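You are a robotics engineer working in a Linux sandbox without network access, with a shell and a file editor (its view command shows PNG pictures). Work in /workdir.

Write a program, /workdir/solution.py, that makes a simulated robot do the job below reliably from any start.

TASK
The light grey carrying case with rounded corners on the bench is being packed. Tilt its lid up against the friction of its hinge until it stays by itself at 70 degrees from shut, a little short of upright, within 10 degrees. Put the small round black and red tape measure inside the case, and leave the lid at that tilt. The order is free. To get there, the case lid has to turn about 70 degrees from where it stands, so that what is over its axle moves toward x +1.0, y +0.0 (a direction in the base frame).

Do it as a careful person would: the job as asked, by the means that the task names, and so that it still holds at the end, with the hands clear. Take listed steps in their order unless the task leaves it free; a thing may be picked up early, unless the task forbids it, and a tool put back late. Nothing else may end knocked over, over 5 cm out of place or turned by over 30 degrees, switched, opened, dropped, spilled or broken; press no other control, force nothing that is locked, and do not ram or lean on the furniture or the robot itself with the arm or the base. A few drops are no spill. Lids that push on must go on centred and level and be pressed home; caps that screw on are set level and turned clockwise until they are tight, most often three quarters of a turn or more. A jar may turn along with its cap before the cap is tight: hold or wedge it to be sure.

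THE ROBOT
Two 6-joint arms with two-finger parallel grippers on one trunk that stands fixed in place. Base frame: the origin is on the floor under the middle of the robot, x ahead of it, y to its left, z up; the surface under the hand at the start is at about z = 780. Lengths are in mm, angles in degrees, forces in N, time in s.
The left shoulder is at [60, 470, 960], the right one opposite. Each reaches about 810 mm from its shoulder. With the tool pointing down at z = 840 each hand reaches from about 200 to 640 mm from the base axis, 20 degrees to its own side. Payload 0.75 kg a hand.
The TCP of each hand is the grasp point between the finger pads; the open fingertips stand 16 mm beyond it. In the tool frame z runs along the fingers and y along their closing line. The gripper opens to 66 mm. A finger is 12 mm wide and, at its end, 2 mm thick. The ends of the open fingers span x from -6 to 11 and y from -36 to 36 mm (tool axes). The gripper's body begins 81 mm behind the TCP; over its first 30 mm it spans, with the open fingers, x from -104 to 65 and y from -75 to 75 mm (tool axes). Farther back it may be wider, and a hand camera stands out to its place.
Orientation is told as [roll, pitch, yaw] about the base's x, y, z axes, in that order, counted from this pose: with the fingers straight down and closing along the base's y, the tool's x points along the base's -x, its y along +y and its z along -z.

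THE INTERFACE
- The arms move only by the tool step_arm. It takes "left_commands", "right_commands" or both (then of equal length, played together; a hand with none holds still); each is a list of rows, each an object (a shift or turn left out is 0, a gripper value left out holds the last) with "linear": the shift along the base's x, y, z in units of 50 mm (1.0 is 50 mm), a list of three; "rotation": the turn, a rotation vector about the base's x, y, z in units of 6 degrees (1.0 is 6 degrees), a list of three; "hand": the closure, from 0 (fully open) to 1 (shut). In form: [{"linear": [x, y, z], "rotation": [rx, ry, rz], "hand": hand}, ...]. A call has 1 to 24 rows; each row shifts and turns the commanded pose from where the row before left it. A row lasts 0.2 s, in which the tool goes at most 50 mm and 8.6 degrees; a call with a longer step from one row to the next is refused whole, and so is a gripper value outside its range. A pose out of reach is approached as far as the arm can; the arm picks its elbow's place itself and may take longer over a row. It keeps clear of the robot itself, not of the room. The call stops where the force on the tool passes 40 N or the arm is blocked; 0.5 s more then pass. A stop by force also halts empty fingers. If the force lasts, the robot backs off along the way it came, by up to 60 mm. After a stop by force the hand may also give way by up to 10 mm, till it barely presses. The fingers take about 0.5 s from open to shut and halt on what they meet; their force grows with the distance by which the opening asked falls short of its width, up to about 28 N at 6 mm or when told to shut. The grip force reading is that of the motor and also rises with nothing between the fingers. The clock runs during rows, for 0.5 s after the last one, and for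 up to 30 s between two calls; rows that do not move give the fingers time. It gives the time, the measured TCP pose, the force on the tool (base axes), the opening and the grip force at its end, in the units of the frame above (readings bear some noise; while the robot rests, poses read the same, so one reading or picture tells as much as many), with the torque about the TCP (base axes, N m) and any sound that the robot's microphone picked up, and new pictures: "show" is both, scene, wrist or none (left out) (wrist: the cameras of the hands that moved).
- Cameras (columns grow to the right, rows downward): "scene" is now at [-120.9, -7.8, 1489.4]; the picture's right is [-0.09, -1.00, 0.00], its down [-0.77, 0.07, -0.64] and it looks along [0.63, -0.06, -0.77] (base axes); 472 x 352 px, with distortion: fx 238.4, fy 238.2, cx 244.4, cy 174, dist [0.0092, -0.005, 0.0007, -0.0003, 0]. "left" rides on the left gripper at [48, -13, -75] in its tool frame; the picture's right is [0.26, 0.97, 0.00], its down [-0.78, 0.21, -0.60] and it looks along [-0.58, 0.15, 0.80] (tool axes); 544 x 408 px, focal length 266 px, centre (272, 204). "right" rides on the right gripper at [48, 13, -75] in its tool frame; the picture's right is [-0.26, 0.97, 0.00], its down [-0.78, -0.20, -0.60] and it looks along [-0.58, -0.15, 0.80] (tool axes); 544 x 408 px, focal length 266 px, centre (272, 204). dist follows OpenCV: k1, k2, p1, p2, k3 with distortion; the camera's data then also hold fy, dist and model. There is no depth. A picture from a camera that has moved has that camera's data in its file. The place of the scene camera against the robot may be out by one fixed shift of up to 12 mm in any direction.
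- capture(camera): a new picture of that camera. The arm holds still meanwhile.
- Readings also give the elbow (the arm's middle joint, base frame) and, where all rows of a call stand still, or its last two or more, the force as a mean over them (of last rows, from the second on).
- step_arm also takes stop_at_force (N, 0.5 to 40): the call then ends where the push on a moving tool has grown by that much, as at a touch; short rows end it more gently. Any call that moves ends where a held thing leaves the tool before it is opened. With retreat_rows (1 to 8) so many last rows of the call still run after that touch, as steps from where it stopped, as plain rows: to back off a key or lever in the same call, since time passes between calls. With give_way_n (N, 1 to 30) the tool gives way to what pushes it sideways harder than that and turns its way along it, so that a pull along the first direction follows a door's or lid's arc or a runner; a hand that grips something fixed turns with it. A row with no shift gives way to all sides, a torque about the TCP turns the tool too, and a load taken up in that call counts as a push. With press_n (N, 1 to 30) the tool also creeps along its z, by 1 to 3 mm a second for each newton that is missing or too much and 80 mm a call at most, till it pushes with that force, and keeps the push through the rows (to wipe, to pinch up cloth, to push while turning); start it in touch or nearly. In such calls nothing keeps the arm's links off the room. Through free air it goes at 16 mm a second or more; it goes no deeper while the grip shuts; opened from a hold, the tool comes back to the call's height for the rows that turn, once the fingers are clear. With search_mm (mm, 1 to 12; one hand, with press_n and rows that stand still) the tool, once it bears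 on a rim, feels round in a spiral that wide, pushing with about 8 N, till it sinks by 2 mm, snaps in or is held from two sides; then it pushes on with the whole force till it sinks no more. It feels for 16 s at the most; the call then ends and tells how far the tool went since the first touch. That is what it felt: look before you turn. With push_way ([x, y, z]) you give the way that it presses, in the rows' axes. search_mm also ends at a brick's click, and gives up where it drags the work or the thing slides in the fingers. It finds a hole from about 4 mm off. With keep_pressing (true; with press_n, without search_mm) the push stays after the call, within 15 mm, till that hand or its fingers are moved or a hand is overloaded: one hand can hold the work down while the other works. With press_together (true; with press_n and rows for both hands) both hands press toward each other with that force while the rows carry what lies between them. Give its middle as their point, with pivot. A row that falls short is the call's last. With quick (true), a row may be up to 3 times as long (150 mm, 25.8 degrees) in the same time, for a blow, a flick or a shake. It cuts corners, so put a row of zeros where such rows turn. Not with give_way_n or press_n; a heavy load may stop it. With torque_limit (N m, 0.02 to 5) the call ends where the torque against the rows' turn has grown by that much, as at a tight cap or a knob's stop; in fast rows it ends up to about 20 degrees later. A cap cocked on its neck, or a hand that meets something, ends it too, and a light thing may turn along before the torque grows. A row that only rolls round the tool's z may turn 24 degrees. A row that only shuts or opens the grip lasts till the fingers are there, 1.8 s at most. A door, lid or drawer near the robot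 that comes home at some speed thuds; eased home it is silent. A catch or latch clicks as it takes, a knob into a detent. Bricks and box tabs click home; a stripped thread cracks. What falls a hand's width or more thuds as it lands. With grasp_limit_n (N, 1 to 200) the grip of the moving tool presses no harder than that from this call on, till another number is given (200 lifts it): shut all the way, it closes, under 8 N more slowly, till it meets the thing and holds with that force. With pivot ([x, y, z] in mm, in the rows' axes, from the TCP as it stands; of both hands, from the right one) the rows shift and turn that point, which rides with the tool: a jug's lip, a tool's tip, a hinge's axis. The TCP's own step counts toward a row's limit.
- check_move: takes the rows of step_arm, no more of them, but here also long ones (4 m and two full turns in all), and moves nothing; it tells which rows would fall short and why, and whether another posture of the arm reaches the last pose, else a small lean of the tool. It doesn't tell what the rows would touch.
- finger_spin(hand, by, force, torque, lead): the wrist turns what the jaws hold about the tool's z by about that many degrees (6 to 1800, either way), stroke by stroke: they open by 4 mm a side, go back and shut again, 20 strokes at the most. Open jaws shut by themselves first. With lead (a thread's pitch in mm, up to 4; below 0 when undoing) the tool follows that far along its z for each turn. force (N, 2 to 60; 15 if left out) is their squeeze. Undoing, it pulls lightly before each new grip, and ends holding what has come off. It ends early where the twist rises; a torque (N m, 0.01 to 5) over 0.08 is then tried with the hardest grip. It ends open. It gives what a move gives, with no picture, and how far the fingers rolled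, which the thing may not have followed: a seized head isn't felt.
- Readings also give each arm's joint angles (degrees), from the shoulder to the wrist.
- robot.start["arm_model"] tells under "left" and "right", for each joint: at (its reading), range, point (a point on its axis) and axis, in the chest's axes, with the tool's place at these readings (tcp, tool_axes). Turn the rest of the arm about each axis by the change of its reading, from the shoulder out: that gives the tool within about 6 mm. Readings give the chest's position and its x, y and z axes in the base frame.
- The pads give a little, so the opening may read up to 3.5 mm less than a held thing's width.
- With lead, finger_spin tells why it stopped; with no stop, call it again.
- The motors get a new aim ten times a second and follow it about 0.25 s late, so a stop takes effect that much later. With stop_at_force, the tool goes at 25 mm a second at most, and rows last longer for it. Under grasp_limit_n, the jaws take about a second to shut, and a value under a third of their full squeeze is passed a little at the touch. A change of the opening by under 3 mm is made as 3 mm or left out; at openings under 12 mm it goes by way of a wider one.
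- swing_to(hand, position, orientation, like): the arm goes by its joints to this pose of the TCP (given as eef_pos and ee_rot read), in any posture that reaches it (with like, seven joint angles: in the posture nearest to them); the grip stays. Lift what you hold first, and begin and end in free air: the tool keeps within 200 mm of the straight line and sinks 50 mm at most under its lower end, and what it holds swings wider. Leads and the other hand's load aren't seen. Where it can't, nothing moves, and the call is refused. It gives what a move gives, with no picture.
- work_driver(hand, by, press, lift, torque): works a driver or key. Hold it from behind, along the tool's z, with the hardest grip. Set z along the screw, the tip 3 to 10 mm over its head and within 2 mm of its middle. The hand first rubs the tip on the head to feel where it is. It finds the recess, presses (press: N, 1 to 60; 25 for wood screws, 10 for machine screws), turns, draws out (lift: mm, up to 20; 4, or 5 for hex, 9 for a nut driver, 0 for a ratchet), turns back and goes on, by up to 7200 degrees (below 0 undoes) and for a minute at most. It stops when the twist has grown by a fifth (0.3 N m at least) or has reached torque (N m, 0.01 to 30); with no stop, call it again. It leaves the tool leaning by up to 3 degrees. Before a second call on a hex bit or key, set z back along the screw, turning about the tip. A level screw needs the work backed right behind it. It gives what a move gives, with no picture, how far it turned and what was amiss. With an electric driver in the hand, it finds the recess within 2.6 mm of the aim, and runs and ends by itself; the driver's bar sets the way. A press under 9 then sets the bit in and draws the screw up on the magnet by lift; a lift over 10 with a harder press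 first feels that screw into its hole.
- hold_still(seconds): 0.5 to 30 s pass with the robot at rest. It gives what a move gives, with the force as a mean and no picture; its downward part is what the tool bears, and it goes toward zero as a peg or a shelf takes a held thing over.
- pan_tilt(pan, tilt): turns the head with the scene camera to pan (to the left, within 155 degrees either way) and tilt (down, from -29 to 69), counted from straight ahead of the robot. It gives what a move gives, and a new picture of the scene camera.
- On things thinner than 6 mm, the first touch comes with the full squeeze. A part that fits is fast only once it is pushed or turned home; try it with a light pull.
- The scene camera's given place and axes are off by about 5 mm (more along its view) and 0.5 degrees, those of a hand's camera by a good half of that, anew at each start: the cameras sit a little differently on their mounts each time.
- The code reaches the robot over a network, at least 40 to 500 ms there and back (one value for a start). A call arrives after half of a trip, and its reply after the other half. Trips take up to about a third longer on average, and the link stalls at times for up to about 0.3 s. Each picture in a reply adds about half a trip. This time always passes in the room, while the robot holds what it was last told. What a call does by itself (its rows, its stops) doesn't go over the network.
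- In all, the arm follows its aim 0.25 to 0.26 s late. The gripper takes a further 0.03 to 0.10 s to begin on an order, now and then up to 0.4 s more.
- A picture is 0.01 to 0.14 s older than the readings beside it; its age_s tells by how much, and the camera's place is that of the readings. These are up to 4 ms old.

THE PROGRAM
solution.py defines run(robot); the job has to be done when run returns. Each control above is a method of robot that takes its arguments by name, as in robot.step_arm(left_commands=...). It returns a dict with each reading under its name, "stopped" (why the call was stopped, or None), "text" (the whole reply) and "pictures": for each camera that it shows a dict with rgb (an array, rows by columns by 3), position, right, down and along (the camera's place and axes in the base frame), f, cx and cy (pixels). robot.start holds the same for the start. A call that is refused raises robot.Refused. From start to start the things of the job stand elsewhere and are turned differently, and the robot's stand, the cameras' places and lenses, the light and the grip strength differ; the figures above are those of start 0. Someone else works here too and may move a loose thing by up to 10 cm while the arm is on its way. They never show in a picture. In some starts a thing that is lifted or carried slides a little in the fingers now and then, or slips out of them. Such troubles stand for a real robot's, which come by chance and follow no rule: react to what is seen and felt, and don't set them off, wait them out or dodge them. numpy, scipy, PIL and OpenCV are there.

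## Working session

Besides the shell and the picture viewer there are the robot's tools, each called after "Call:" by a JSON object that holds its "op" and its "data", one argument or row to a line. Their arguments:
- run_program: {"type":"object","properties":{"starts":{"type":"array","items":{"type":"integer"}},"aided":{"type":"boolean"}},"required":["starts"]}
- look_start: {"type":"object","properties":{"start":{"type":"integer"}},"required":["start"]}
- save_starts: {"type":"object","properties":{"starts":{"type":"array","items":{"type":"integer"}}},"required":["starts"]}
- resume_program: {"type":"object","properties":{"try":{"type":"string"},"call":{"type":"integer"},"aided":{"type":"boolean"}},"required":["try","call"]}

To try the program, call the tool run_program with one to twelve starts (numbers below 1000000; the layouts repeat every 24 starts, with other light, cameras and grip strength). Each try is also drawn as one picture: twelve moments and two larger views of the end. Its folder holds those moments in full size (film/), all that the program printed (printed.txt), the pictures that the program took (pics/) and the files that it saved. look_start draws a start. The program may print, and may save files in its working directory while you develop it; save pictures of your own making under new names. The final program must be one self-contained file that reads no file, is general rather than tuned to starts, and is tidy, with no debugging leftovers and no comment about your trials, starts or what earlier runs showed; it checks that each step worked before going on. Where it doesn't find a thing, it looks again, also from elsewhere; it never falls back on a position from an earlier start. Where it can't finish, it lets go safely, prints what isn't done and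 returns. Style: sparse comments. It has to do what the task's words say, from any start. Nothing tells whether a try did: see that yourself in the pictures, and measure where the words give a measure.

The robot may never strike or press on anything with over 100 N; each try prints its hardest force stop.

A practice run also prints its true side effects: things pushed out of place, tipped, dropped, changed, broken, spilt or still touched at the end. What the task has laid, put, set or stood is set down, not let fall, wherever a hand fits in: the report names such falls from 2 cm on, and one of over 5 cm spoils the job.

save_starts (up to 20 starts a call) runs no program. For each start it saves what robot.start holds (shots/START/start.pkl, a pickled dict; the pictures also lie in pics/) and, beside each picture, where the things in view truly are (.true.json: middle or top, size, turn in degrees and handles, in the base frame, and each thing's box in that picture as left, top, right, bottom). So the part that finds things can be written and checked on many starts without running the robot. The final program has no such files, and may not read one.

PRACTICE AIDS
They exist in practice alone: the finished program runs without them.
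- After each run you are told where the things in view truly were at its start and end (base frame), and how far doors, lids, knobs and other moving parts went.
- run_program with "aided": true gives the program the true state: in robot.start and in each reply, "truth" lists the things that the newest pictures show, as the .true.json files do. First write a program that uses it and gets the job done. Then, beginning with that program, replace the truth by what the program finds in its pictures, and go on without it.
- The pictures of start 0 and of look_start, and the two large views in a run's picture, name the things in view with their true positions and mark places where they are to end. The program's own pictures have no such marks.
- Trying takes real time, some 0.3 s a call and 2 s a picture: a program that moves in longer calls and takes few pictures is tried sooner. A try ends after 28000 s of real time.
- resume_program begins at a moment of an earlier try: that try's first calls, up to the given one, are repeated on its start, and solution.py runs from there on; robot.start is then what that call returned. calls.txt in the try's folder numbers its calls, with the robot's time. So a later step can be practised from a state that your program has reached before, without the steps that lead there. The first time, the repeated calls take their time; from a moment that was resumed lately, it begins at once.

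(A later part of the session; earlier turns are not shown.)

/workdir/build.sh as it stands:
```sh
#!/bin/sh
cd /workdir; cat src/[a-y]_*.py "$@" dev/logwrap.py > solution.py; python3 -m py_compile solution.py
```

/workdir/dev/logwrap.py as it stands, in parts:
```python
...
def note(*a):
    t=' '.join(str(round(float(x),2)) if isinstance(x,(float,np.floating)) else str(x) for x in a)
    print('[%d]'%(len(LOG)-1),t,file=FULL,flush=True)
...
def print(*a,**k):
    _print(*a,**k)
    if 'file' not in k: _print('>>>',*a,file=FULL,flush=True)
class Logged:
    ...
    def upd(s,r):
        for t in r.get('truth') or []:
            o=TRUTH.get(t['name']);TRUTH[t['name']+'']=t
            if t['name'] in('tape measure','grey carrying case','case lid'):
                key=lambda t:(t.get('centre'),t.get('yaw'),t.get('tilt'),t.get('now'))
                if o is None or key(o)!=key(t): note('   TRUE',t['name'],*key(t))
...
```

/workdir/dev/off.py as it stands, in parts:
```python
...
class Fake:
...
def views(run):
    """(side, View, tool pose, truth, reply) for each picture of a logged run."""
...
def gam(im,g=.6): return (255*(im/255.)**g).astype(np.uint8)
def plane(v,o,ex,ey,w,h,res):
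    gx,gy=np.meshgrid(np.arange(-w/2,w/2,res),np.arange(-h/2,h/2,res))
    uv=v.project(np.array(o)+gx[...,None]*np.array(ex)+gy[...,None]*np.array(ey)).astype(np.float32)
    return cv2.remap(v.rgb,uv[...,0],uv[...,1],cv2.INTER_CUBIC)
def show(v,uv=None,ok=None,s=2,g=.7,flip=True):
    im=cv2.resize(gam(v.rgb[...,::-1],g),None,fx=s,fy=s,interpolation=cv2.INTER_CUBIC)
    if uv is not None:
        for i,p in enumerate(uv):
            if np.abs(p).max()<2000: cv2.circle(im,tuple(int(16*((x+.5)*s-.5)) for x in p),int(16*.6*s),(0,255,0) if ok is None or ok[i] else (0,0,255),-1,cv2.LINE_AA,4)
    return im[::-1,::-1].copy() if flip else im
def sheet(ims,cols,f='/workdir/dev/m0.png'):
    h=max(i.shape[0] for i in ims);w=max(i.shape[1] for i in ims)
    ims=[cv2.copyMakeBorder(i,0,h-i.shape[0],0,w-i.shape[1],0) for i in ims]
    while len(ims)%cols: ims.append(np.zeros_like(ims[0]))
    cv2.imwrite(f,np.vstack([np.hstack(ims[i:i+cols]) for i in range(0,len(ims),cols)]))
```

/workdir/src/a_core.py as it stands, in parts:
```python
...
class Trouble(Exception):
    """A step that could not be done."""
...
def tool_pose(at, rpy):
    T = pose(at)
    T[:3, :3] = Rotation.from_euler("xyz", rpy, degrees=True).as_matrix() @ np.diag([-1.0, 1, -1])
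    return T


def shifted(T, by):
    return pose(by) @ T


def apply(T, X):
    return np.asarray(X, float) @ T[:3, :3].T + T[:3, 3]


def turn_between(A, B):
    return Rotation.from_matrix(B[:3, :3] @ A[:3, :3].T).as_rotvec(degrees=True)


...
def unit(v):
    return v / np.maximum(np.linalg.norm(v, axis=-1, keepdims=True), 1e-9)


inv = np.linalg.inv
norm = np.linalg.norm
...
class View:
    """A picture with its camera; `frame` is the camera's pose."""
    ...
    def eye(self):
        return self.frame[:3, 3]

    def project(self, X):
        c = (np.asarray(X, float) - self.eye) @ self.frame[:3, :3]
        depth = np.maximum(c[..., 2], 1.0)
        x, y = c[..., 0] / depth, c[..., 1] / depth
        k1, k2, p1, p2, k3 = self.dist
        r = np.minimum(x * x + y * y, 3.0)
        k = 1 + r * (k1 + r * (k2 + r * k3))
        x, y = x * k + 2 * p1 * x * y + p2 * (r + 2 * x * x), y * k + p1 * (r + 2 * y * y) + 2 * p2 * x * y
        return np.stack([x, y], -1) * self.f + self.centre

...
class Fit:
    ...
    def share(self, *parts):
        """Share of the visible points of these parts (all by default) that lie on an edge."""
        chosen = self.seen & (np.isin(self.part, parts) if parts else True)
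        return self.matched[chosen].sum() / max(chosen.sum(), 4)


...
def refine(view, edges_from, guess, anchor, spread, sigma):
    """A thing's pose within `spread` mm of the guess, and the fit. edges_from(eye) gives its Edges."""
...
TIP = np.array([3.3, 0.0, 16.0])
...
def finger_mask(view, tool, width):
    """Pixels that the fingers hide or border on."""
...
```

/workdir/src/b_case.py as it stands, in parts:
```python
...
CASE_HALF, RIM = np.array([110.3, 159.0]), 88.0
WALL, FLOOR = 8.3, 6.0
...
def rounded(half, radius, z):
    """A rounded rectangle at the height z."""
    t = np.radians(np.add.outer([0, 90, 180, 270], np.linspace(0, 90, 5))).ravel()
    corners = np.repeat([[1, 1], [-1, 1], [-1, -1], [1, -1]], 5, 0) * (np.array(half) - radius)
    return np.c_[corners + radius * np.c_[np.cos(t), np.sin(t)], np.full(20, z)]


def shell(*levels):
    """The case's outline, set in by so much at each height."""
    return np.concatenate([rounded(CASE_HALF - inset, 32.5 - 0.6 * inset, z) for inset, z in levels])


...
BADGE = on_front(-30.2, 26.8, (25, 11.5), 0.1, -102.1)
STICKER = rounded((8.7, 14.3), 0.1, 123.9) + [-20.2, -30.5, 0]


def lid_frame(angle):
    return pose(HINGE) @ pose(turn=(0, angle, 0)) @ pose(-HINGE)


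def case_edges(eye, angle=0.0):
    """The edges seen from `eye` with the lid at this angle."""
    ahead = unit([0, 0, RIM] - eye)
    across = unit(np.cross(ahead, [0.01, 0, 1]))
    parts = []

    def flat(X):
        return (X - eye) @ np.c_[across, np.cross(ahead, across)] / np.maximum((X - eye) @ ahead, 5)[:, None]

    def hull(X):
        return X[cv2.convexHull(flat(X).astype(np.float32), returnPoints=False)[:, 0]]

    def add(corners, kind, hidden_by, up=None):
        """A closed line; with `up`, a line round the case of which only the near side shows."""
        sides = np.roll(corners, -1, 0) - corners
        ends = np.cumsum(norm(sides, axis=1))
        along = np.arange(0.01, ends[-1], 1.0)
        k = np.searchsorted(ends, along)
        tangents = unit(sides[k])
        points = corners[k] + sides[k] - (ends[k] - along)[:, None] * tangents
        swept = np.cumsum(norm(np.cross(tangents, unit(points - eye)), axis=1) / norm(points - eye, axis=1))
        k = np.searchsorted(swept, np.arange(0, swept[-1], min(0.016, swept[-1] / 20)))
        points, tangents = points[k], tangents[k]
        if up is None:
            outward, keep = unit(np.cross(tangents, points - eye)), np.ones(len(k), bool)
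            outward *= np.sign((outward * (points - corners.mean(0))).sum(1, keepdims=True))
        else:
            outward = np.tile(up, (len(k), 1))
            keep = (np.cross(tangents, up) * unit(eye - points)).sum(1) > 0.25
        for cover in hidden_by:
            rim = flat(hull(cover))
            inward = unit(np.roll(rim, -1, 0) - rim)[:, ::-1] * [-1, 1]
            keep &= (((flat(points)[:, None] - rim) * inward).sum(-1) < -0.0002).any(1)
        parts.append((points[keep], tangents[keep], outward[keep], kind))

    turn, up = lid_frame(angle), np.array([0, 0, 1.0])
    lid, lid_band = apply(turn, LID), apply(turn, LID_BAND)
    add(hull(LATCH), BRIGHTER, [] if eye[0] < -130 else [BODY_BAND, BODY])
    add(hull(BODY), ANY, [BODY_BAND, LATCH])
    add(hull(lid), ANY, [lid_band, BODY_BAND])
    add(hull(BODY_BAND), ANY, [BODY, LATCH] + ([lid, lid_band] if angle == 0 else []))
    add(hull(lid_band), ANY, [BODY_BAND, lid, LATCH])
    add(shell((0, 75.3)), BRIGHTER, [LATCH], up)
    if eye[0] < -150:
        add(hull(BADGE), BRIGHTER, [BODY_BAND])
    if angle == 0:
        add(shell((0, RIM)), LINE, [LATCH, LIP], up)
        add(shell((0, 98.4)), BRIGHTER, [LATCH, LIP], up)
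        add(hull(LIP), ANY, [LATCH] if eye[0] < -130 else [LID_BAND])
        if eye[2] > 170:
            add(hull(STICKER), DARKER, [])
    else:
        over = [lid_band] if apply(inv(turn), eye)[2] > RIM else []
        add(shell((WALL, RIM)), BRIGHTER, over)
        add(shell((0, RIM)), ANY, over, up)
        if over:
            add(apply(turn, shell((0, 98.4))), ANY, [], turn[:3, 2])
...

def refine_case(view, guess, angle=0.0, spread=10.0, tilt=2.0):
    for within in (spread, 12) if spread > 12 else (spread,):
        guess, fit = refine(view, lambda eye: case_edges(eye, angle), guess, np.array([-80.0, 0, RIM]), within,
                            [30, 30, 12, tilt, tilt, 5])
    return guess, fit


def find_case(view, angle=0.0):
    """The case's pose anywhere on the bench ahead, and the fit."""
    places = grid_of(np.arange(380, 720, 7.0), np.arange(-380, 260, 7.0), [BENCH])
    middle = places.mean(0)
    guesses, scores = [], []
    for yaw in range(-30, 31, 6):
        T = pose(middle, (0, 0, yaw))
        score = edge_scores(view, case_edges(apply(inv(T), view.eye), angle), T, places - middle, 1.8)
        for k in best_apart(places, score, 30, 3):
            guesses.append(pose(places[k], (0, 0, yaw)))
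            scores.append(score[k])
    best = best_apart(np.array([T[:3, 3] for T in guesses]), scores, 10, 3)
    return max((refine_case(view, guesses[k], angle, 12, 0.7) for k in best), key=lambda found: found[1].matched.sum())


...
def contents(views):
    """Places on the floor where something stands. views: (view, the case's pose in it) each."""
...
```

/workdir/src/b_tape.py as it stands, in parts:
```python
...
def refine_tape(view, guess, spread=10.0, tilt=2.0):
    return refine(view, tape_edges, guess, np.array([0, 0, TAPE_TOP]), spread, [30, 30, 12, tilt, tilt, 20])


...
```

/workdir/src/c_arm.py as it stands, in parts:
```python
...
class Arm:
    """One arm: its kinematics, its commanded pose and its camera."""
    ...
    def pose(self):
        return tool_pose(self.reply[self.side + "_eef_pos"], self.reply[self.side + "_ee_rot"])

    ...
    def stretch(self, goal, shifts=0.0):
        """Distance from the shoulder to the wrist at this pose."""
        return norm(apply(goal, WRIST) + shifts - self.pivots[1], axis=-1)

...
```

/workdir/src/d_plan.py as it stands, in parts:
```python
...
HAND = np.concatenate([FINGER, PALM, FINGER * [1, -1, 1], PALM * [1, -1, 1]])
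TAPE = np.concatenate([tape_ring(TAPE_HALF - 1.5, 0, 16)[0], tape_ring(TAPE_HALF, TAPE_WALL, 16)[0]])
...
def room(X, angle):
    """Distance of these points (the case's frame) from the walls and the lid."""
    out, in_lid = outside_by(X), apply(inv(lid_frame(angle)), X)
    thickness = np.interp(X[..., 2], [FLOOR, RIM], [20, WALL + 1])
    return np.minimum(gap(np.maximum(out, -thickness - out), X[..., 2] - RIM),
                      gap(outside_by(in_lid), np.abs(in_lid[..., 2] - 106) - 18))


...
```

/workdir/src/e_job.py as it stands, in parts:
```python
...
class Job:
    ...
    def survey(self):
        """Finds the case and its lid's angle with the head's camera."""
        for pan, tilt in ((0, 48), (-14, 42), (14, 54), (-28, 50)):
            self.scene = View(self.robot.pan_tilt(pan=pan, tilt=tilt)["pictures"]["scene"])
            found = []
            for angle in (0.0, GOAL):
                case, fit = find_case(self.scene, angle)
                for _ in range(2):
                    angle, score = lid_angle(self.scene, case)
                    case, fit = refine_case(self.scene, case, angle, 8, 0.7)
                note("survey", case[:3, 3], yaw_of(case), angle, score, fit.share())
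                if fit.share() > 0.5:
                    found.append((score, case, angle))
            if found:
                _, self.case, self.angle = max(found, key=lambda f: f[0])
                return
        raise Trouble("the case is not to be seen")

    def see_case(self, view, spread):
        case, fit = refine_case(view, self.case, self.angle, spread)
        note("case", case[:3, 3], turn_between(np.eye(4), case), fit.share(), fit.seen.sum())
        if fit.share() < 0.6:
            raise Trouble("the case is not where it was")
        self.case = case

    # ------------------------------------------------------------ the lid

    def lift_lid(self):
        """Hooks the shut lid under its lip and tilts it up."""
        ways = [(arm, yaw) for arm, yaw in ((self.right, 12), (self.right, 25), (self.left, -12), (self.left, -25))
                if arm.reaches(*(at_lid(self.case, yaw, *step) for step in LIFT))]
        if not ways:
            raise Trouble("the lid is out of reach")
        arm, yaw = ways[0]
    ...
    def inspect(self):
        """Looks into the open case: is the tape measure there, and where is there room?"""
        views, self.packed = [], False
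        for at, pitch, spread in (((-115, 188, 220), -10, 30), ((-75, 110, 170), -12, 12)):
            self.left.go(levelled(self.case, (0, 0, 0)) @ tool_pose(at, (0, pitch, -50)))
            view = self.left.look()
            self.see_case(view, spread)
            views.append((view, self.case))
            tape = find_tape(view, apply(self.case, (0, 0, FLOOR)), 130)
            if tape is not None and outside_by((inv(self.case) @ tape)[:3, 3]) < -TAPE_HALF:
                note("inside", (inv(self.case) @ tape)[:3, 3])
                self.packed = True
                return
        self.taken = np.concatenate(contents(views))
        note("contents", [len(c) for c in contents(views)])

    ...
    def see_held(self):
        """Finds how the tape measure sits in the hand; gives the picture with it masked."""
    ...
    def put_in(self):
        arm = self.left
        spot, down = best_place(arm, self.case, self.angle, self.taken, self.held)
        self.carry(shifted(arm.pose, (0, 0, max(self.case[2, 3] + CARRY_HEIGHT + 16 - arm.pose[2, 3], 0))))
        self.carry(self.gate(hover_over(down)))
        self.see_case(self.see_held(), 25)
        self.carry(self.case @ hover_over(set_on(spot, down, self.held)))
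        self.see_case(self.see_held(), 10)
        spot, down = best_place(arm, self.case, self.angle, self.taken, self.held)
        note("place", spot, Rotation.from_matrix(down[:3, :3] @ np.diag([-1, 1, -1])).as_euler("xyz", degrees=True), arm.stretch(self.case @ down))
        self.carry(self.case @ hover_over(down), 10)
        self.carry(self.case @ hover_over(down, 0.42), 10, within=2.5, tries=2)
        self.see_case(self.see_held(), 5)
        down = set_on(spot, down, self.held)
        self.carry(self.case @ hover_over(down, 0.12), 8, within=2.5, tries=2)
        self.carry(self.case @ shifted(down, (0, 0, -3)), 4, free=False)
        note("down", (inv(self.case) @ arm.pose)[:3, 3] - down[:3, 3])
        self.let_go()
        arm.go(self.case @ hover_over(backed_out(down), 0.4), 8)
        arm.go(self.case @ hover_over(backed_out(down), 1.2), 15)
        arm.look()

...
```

```bash
cd /workdir; sed -i "s/            o=TRUTH.get(t\['name'\]);TRUTH\[t\['name'\]+''\]=t/            if 'centre' not in t: continue\n            o=TRUTH.get(t['name']);TRUTH[t['name']]=t/" dev/logwrap.py
cat > dev/t22.py <<'E'
exec(open('/workdir/dev/off.py').read())
V=views('010_start0');ims=[];W=[]
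held=inv(tool_pose((-12.8,.5,10.4),(0,-8,0))@pose(-TIP))
for c,v,P,tr,k in V:
    if k in(30,32,54,56,60):
        g={30:(502.9,-77.3,774.9),32:(503.7,-80.7,774.3),54:(507,-83,776),56:(511,-81.2,777.1),60:(511,-81.2,777.1)}[k]
        if k>50:
            T,f=refine_tape(v,P@held,5,8);cv2.fillConvexPoly(v.blind, cv2.convexHull(v.project(apply(T, TAPE * [1.1, 1.1, 1.3])).astype(np.int32)), 1)
        T,fit=refine_case(v,pose(g,(1.2,0,.6)),69,5);print(k,T[:3,3],fit.share(),[round(fit.share(i),2) for i in range(11)])
        ims.append(show(v,fit.uv[fit.seen],fit.matched[fit.seen],s=1.25))
        if k<50: W.append((v,T))
v,T=W[1]
im=gam(plane(v,apply(T,[0,0,FLOOR]),-T[:3,1],-T[:3,0],340,250,.5)[...,::-1]).copy()
px=lambda X:np.c_[(170-X[:,1])*2,(125-X[:,0])*2].astype(np.int32)
occ,unk=contents(W)
for p in px(occ): cv2.circle(im,tuple(p),1,(0,0,255),-1)
for p in px(unk): cv2.circle(im,tuple(p),1,(255,0,0),-1)
sheet(ims+[im],2)
E
python3 dev/t22.py
```

```text
30 [502.5 -77.3 775.1] 0.7453183520599251 [np.float64(0.24), np.float64(0.88), np.float64(0.0), np.float64(0.76), np.float64(0.72), np.float64(0.88), np.float64(0.59), np.float64(0.93), np.float64(0.97), np.float64(0.71), np.float64(0.0)]
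32 [503.8 -80.7 774.3] 0.7548076923076923 [np.float64(0.14), np.float64(0.0), np.float64(0.0), np.float64(0.93), np.float64(0.66), np.float64(0.0), np.float64(0.7), np.float64(0.0), np.float64(0.91), np.float64(0.64), np.float64(0.0)]
54 [508.4 -83.6 775.6] 0.7030567685589519 [np.float64(0.27), np.float64(0.59), np.float64(0.0), np.float64(1.0), np.float64(0.97), np.float64(0.42), np.float64(0.0), np.float64(0.88), np.float64(1.0), np.float64(0.78), np.float64(0.45)]
56 [510.8 -81.7 777.6] 0.7530864197530864 [np.float64(0.0), np.float64(0.0), np.float64(0.0), np.float64(0.95), np.float64(0.96), np.float64(0.0), np.float64(0.5), np.float64(0.0), np.float64(0.93), np.float64(0.96), np.float64(0.0)]
60 [505.8 -80.4 778. ] 0.8453947368421053 [np.float64(0.0), np.float64(0.0), np.float64(0.0), np.float64(0.8), np.float64(1.0), np.float64(0.0), np.float64(0.61), np.float64(0.0), np.float64(0.96), np.float64(1.0), np.float64(0.0)]
```

View /workdir/dev/m0.png

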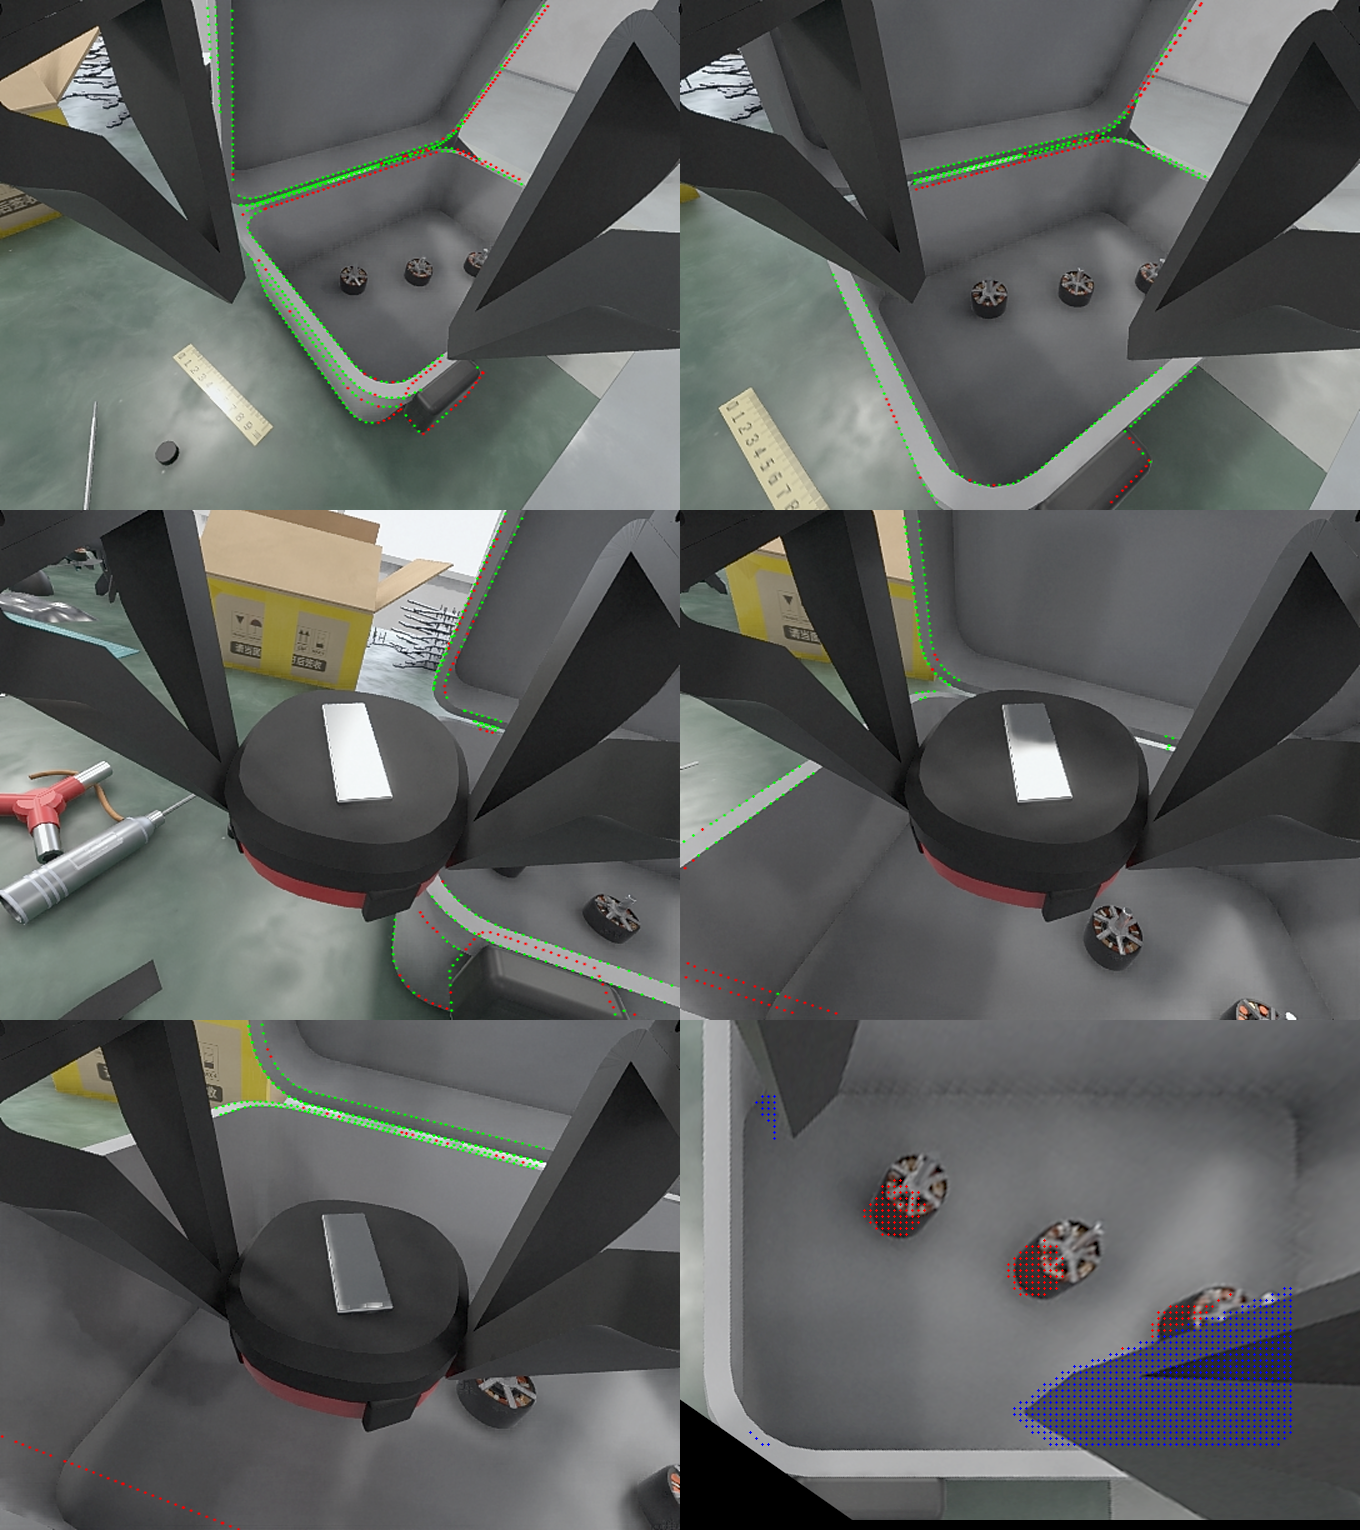

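```bash
cd /workdir; python3 - <<'E'
s=open('src/b_case.py').read()
old=s[s.index("    ahead = unit([0, 0, RIM] - eye)"):s.index("    def add(corners")]
new='''    turn, up = lid_frame(angle), np.array([0, 0, 1.0])
    ways = np.array([unit([0, 0, RIM] - eye), -up, turn[:3, 2]])
    parts = []

    def flat(X, body):
        """The points as the eye sees them when it faces that body."""
        ahead = ways[(unit(body - eye) @ ways.T).min(0).argmax()]
        across = unit(np.cross(ahead, [0.01, 1, 0.02]))
        return (X - eye) @ np.c_[across, np.cross(ahead, across)] / np.maximum((X - eye) @ ahead, 1)[:, None]

    def hull(X):
        return X[cv2.convexHull(flat(X, X).astype(np.float32), returnPoints=False)[:, 0]]

'''
s=s.replace(old,new)
s=s.replace("rim = flat(hull(cover))","rim = flat(hull(cover), cover)").replace("(((flat(points)[:, None]","(((flat(points, cover)[:, None]")
s=s.replace('''    turn, up = lid_frame(angle), np.array([0, 0, 1.0])
    lid, lid_band''','''    lid, lid_band''')
old=s[s.index("def refine_case"):s.index("def find_case")]
new='''def refine_case(view, guess, angle, spread, sigma=(30, 30, 12, 2, 2, 5)):
    for within in (spread, 12) if spread > 12 else (spread,):
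        guess, fit = refine(view, lambda eye: case_edges(eye, angle), guess, np.array([-80.0, 0, RIM]), within, sigma)
    return guess, fit


'''
s=s.replace(old,new)
s=s.replace("refine_case(view, guesses[k], angle, 12, 0.7)","refine_case(view, guesses[k], angle, 12, LEVEL)")
s=s.replace('''STICKER = rounded((8.7, 14.3), 0.1, 123.9) + [-20.2, -30.5, 0]
''','''STICKER = rounded((8.7, 14.3), 0.1, 123.9) + [-20.2, -30.5, 0]
# How freely a fit may shift and turn the case: by a hand's camera, by the head's, and where little of it shows.
FREE, LEVEL, FIRM = (30, 30, 12, 2, 2, 5), (30, 30, 12, 0.7, 0.7, 5), (0.6, 0.6, 0.6, 0.1, 0.1, 0.1)
''').replace("sigma=(30, 30, 12, 2, 2, 5)","sigma=FREE")
open('src/b_case.py','w').write(s)
s=open('src/a_core.py').read()
s=s.replace("        return np.stack([x, y], -1) * self.f + self.centre","        return np.stack([x, y], -1) * self.f + self.centre + 1e4 * (c[..., 2:] < 1)")
open('src/a_core.py','w').write(s)
s=open('src/e_job.py').read()
s=s.replace("refine_case(self.scene, case, angle, 8, 0.7)","refine_case(self.scene, case, angle, 8, LEVEL)")
open('src/e_job.py','w').write(s)
E
cat > dev/t22.py <<'E'
exec(open('/workdir/dev/off.py').read())
V=views('010_start0');ims=[];W=[]
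held=inv(tool_pose((-12.8,.5,10.4),(0,-8,0))@pose(-TIP))
for ang in (69,70.6,72):
 for sg in (FIRM,(1,1,1,.2,.2,.2),FREE):
  T=pose((503,-80,775));print(ang,sg)
  for c,v,P,tr,k in V:
    if k in(30,32,54,56,60):
        if k>50:
            H,f=refine_tape(v,P@held,5,8);b=v.blind.copy();cv2.fillConvexPoly(v.blind, cv2.convexHull(v.project(apply(H, TAPE * [1.1, 1.1, 1.3])).astype(np.int32)), 1)
        T,fit=refine_case(v,T,ang,8,FREE if k<55 else sg)
        e=''
        if k>50:
            est=apply(inv(T)@H,[0,0,15.5]);true=apply(inv(pose((497,-88,780),(0,0,-.8))),tr['tape measure']['centre']);e=est-true
            v.blind=b
        print('  ',k,T[:3,3],turn_between(np.eye(4),T),round(fit.share(),2),fit.seen.sum(),'tape in case err',e)
E
python3 dev/t22.py
```

```text
69 (0.6, 0.6, 0.6, 0.1, 0.1, 0.1)
   30 [502.4 -77.3 775.2] [1.4 0.8 0.3] 0.75 534 tape in case err 
   32 [503.6 -80.7 774.4] [ 1.5 -0.4  0.5] 0.75 417 tape in case err 
   54 [509.7 -83.7 774.9] [ 1.1 -1.1  0.2] 0.69 230 tape in case err [-4.2  2.   4.1]
   56 [509.4 -80.9 776.8] [ 1.2 -1.1  0.3] 0.67 144 tape in case err [-6.5 -2.   4. ]
   60 [509.7 -81.6 776.3] [ 1.1 -1.   0.3] 0.83 308 tape in case err [-8.2 -2.8  3.2]
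69 (1, 1, 1, 0.2, 0.2, 0.2)
   30 [502.4 -77.3 775.2] [1.4 0.8 0.3] 0.75 534 tape in case err 
   32 [503.6 -80.7 774.4] [ 1.5 -0.4  0.5] 0.75 417 tape in case err 
   54 [509.7 -83.7 774.9] [ 1.1 -1.1  0.2] 0.69 230 tape in case err [-4.2  2.   4.1]
   56 [508.7 -80.3 775.9] [ 1.4 -0.8  0.3] 0.82 141 tape in case err [-6.4 -2.1  4.6]
   60 [509.2 -81.9 776.6] [ 1.  -0.8  0.3] 0.84 306 tape in case err [-7.9 -2.6  2.7]
69 (30, 30, 12, 2, 2, 5)
   30 [502.4 -77.3 775.2] [1.4 0.8 0.3] 0.75 534 tape in case err 
   32 [503.6 -80.7 774.4] [ 1.5 -0.4  0.5] 0.75 417 tape in case err 
   54 [509.7 -83.7 774.9] [ 1.1 -1.1  0.2] 0.69 230 tape in case err [-4.2  2.   4.1]
   56 [511.1 -81.4 777.4] [1.  0.2 1.2] 0.72 169 tape in case err [-10.2  -1.1   2.7]
   60 [516.5 -65.8 775.5] [-0.1 -0.8 -5. ] 0.59 395 tape in case err [-19.1 -23.9   5.2]
70.6 (0.6, 0.6, 0.6, 0.1, 0.1, 0.1)
   30 [505.4 -77.6 772.3] [1.7 0.  0.7] 0.86 531 tape in case err 
   32 [503.2 -80.6 774.8] [ 1.5 -0.1  0.7] 0.82 416 tape in case err 
   54 [510.5 -82.8 774.1] [ 1.5 -1.1  0.6] 0.69 228 tape in case err [-3.7  2.7  3.5]
   56 [509.8 -79.7 775.5] [ 1.5 -1.1  0.7] 0.77 138 tape in case err [-6.5 -2.1  5.1]
   60 [510.5 -81.2 775.8] [ 1.3 -1.1  0.6] 0.83 308 tape in case err [-8.4 -2.7  3.5]
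70.6 (1, 1, 1, 0.2, 0.2, 0.2)
   30 [505.4 -77.6 772.3] [1.7 0.  0.7] 0.86 531 tape in case err 
   32 [503.2 -80.6 774.8] [ 1.5 -0.1  0.7] 0.82 416 tape in case err 
   54 [510.5 -82.8 774.1] [ 1.5 -1.1  0.6] 0.69 228 tape in case err [-3.7  2.7  3.5]
   56 [509.4 -79.6 775.5] [ 1.5 -1.   0.7] 0.8 137 tape in case err [-6.3 -2.2  5. ]
   60 [510.1 -81.7 776.1] [ 1.1 -1.   0.5] 0.82 316 tape in case err [-8.3 -2.5  3.2]
70.6 (30, 30, 12, 2, 2, 5)
   30 [505.4 -77.6 772.3] [1.7 0.  0.7] 0.86 531 tape in case err 
   32 [503.2 -80.6 774.8] [ 1.5 -0.1  0.7] 0.82 416 tape in case err 
   54 [510.5 -82.8 774.1] [ 1.5 -1.1  0.6] 0.69 228 tape in case err [-3.7  2.7  3.5]
   56 [511.4 -80.1 776.4] [ 0.8 -0.4  0.6] 0.75 160 tape in case err [-9.8 -3.4  4.4]
   60 [521.9 -61.4 771.7] [-0.5 -2.6 -6.4] 0.63 379 tape in case err [-22.4 -30.5  10.8]
72 (0.6, 0.6, 0.6, 0.1, 0.1, 0.1)
   30 [506.  -78.  771.2] [ 1.8 -0.6  0.6] 0.85 533 tape in case err 
   32 [504.1 -80.9 773.6] [ 1.4 -0.7  0.4] 0.84 415 tape in case err 
   54 [506.9 -83.4 776.5] [ 0.9 -0.5  0.2] 0.75 228 tape in case err [-2.8  1.2  1.9]
   56 [506.4 -81.2 777.3] [ 0.9 -0.6  0.4] 0.86 135 tape in case err [-4.4 -2.4  3.6]
   60 [506.9 -82.  777.4] [ 0.9 -0.6  0.3] 0.86 298 tape in case err [-5.8 -2.6  1.9]
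72 (1, 1, 1, 0.2, 0.2, 0.2)
   30 [506.  -78.  771.2] [ 1.8 -0.6  0.6] 0.85 533 tape in case err 
   32 [504.1 -80.9 773.6] [ 1.4 -0.7  0.4] 0.84 415 tape in case err 
   54 [506.9 -83.4 776.5] [ 0.9 -0.5  0.2] 0.75 228 tape in case err [-2.8  1.2  1.9]
   56 [506.6 -81.3 777.6] [ 0.8 -0.7  0.4] 0.87 136 tape in case err [-4.4 -2.4  3.3]
   60 [507.1 -82.  777.3] [ 1.  -0.6  0.3] 0.86 300 tape in case err [-6.  -2.6  1.9]
72 (30, 30, 12, 2, 2, 5)
   30 [506.  -78.  771.2] [ 1.8 -0.6  0.6] 0.85 533 tape in case err 
   32 [504.1 -80.9 773.6] [ 1.4 -0.7  0.4] 0.84 415 tape in case err 
   54 [506.9 -83.4 776.5] [ 0.9 -0.5  0.2] 0.75 228 tape in case err [-2.8  1.2  1.9]
   56 [504.8 -81.8 778.1] [ 0.6 -1.   0.1] 0.89 136 tape in case err [-2.4 -2.5  3.1]
   60 [513.  -77.6 775.8] [ 0.8 -0.9 -0.6] 0.79 326 tape in case err [-12.4  -7.7   4. ]
```

```bash
cd /workdir; cat > dev/t23.py <<'E'
exec(open('/workdir/dev/off.py').read())
F=Fake(0);a=Arm(F,'left');pic=dict(F.start['pictures']['left']);pic['rgb']=np.full_like(pic['rgb'],128)
def V(at,p,y):
    P=tool_pose(at,(0,p,y));v=View(pic,P@a.mount);v.blind=finger_mask(v,P,66);return v,np.eye(4),P
first=V((-115,188,220),-10,-50);ims=[]
px=lambda X:np.c_[(170-X[:,1]),(125-X[:,0])].astype(np.int32)
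for c in (((-75,110,170),-12,-50),((-85,75,160),-12,-30),((-70,85,160),-10,-35),((-60,110,170),-10,-70),((-65,90,165),-8,-55),((-55,90,170),-10,-65),((-80,90,160),-8,-20),((-50,100,170),-10,-80)):
    s=V(*c);occ,unk=contents([first[:2],s[:2]]);im=np.full((250,340,3),128,np.uint8)
    for p in px(unk): cv2.circle(im,tuple(p),1,(255,0,0),-1)
    cv2.polylines(im,[px(shell((0,0)))],True,(0,255,255));cv2.circle(im,tuple(px(np.array([[-30,57]]))[0]),35,(0,255,0))
    ims.append(im);print(c,len(unk),[a.stretch(pose((*q,775))@s[2]).round() for q in ((503,-82),(553,-32))],room(apply(s[2],HAND),62).min().round(),norm(unk[:,:2]-[-30,57],axis=1).min().round())
sheet(ims,4)
E
python3 dev/t23.py
```

```text
((-75, 110, 170), -12, -50) 700 [np.float64(563.0), np.float64(561.0)] 14.0 70.0
((-85, 75, 160), -12, -30) 609 [np.float64(584.0), np.float64(576.0)] 17.0 51.0
((-70, 85, 160), -10, -35) 432 [np.float64(590.0), np.float64(585.0)] 4.0 87.0
((-60, 110, 170), -10, -70) 125 [np.float64(581.0), np.float64(582.0)] 8.0 87.0
((-65, 90, 165), -8, -55) 624 [np.float64(596.0), np.float64(594.0)] 11.0 80.0
((-55, 90, 170), -10, -65) 447 [np.float64(598.0), np.float64(597.0)] 5.0 70.0
((-80, 90, 160), -8, -20) 289 [np.float64(590.0), np.float64(584.0)] 8.0 54.0
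((-50, 100, 170), -10, -80) 73 [np.float64(598.0), np.float64(599.0)] -2.0 74.0
```

View /workdir/dev/m0.png

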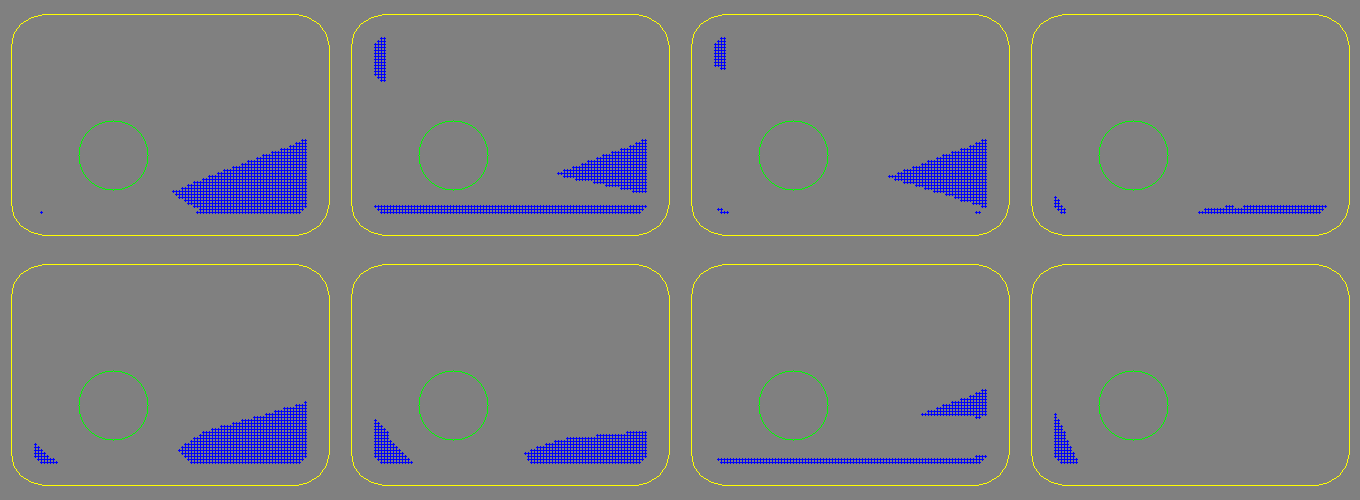

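```bash
cd /workdir; python3 - <<'E'
s=open('src/e_job.py').read()
old=s[s.index("    def see_case"):s.index("    # ------------------------------------------------------------ the lid")]
new='''    def see_case(self, view, spread, sigma=FREE):
        case, fit = refine_case(view, self.case, self.angle, spread, sigma)
        note("case", case[:3, 3], turn_between(np.eye(4), case), fit.share(), fit.seen.sum())
        if fit.share() < 0.55:
            raise Trouble("the case is not where it was")
        self.case = case

    def see_lid(self, view):
        """Refines the lid's angle, and the case's pose with it."""
        fits = {angle: refine_case(view, self.case, angle, 4) for angle in self.angle + np.arange(-6, 6.1, 1.5)}
        self.angle = max(fits, key=lambda angle: fits[angle][1].share())
        self.case = fits[self.angle][0]
        note("lid", self.angle, [round(float(f[1].share()), 2) for f in fits.values()])

'''
s=s.replace(old,new)
s=s.replace("((-75, 110, 170), -12, 12)):","((-64, 112, 168), -70, 10)):").replace("for at, pitch, spread in (((-115, 188, 220), -10, 30)","for at, yaw, spread in (((-115, 188, 220), -50, 30)").replace("tool_pose(at, (0, pitch, -50)))","tool_pose(at, (0, -10, yaw)))")
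s=s.replace('''            self.see_case(view, spread)
            views.append''','''            self.see_case(view, spread)
            if not views:
                self.see_lid(view)
            views.append''')
s=s.replace("self.see_case(self.see_held(), 25)","self.see_case(self.see_held(), 6, FIRM)").replace("self.see_case(self.see_held(), 10)","self.see_case(self.see_held(), 6, FIRM)").replace("self.see_case(self.see_held(), 5)","self.see_case(self.see_held(), 4, FIRM)")
s=s.replace("shifted(down, (0, 0, -3))","shifted(down, (0, 0, -2))")
open('src/e_job.py','w').write(s)
E
./build.sh
```

```text
(no output)
```

Call:
{"op": "run_program", "data": {
  "starts": [0,1],
  "aided": true
}}

```text
start 0: the program ran to its end; ended at 201 s after 77 calls; force stops 0; side effects: none; picture: runs/011_start0/film.png
truly, at the start (base frame, mm): case lid middle [492.0, -90.0, 894.0], turned to -0.0 degrees (shut 0.0, open 105.0); tape measure middle [337.0, 144.0, 795.0], turned -155.0 degrees; regulator lead middle [370.0, 407.0, 782.0]; receiver module middle [371.0, 368.0, 784.0], turned 120.0 degrees; antistatic bag middle [431.0, 540.0, 786.0], turned 180.0 degrees; antistatic bag middle [460.0, 497.0, 788.0], turned 180.0 degrees; grey carrying case middle [483.0, -90.0, 824.0], turned 0.0 degrees; voltage regulator middle [447.0, 376.0, 784.0], turned 160.0 degrees; receiver lead middle [365.0, 302.0, 782.0]
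truly, at the end (base frame, mm): case lid middle [596.0, -89.0, 982.0], turned to 70.6 degrees (shut 0.0, open 105.0); tape measure middle [472.0, -25.0, 801.0], turned -179.0 degrees; grey carrying case top [497.0, -87.0, 786.0], turned -1.0 degrees; receiver module middle [371.0, 368.0, 784.0], turned 120.0 degrees; regulator lead middle [370.0, 407.0, 782.0]; receiver lead middle [365.0, 302.0, 782.0]; voltage regulator middle [447.0, 376.0, 784.0], turned 160.0 degrees; three-way socket wrench middle [439.0, 316.0, 788.0], turned 112.0 degrees; antistatic bag middle [460.0, 497.0, 788.0], turned 180.0 degrees; silver hex driver middle [462.0, 234.0, 790.0], turned -14.0 degrees; antistatic bag middle [431.0, 540.0, 786.0], turned 180.0 degrees; battery strap middle [338.0, 197.0, 781.0], its own corners [[382.0, 178.0, 782.0], [306.0, 228.0, 781.0], [296.0, 216.0, 779.0], [372.0, 166.0, 781.0]], 100% lying open
truly, parts that move: case lid turns from 0 (shut) to 105 (open) degrees: -0 at the start, -0 to 70.7 on the way, 70.6 at the end
Done: the tape measure is in the case and the lid stands at 72 degrees.

start 1: the program ran to its end; ended at 192 s after 75 calls; force stops 0; side effects: none; picture: runs/011_start1/film.png
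truly, at the start (base frame, mm): case lid middle [542.0, -40.0, 894.0], turned to -0.0 degrees (shut 0.0, open 105.0); tape measure middle [392.0, 182.0, 795.0], turned 168.0 degrees; regulator lead middle [420.0, 457.0, 782.0]; receiver module middle [421.0, 418.0, 784.0], turned 120.0 degrees; receiver lead middle [415.0, 352.0, 782.0]; voltage regulator middle [497.0, 426.0, 784.0], turned 160.0 degrees
truly, at the end (base frame, mm): case lid middle [647.0, -39.0, 982.0], turned to 70.3 degrees (shut 0.0, open 105.0); tape measure middle [515.0, 16.0, 801.0], turned -180.0 degrees; grey carrying case top [549.0, -37.0, 786.0], turned -1.0 degrees; receiver module middle [421.0, 418.0, 784.0], turned 120.0 degrees; regulator lead middle [420.0, 457.0, 782.0]; battery strap middle [388.0, 246.0, 781.0], its own corners [[431.0, 227.0, 781.0], [356.0, 279.0, 781.0], [346.0, 267.0, 779.0], [421.0, 215.0, 781.0]], 100% lying open; silver hex driver middle [512.0, 284.0, 790.0], turned -14.0 degrees; three-way socket wrench middle [489.0, 366.0, 788.0], turned 112.0 degrees; voltage regulator middle [497.0, 426.0, 784.0], turned 160.0 degrees; antistatic bag middle [510.0, 546.0, 788.0], turned 180.0 degrees
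truly, parts that move: case lid turns from 0 (shut) to 105 (open) degrees: -0 at the start, -0 to 70.4 on the way, 70.3 at the end
Done: the tape measure is in the case and the lid stands at 72 degrees.
```

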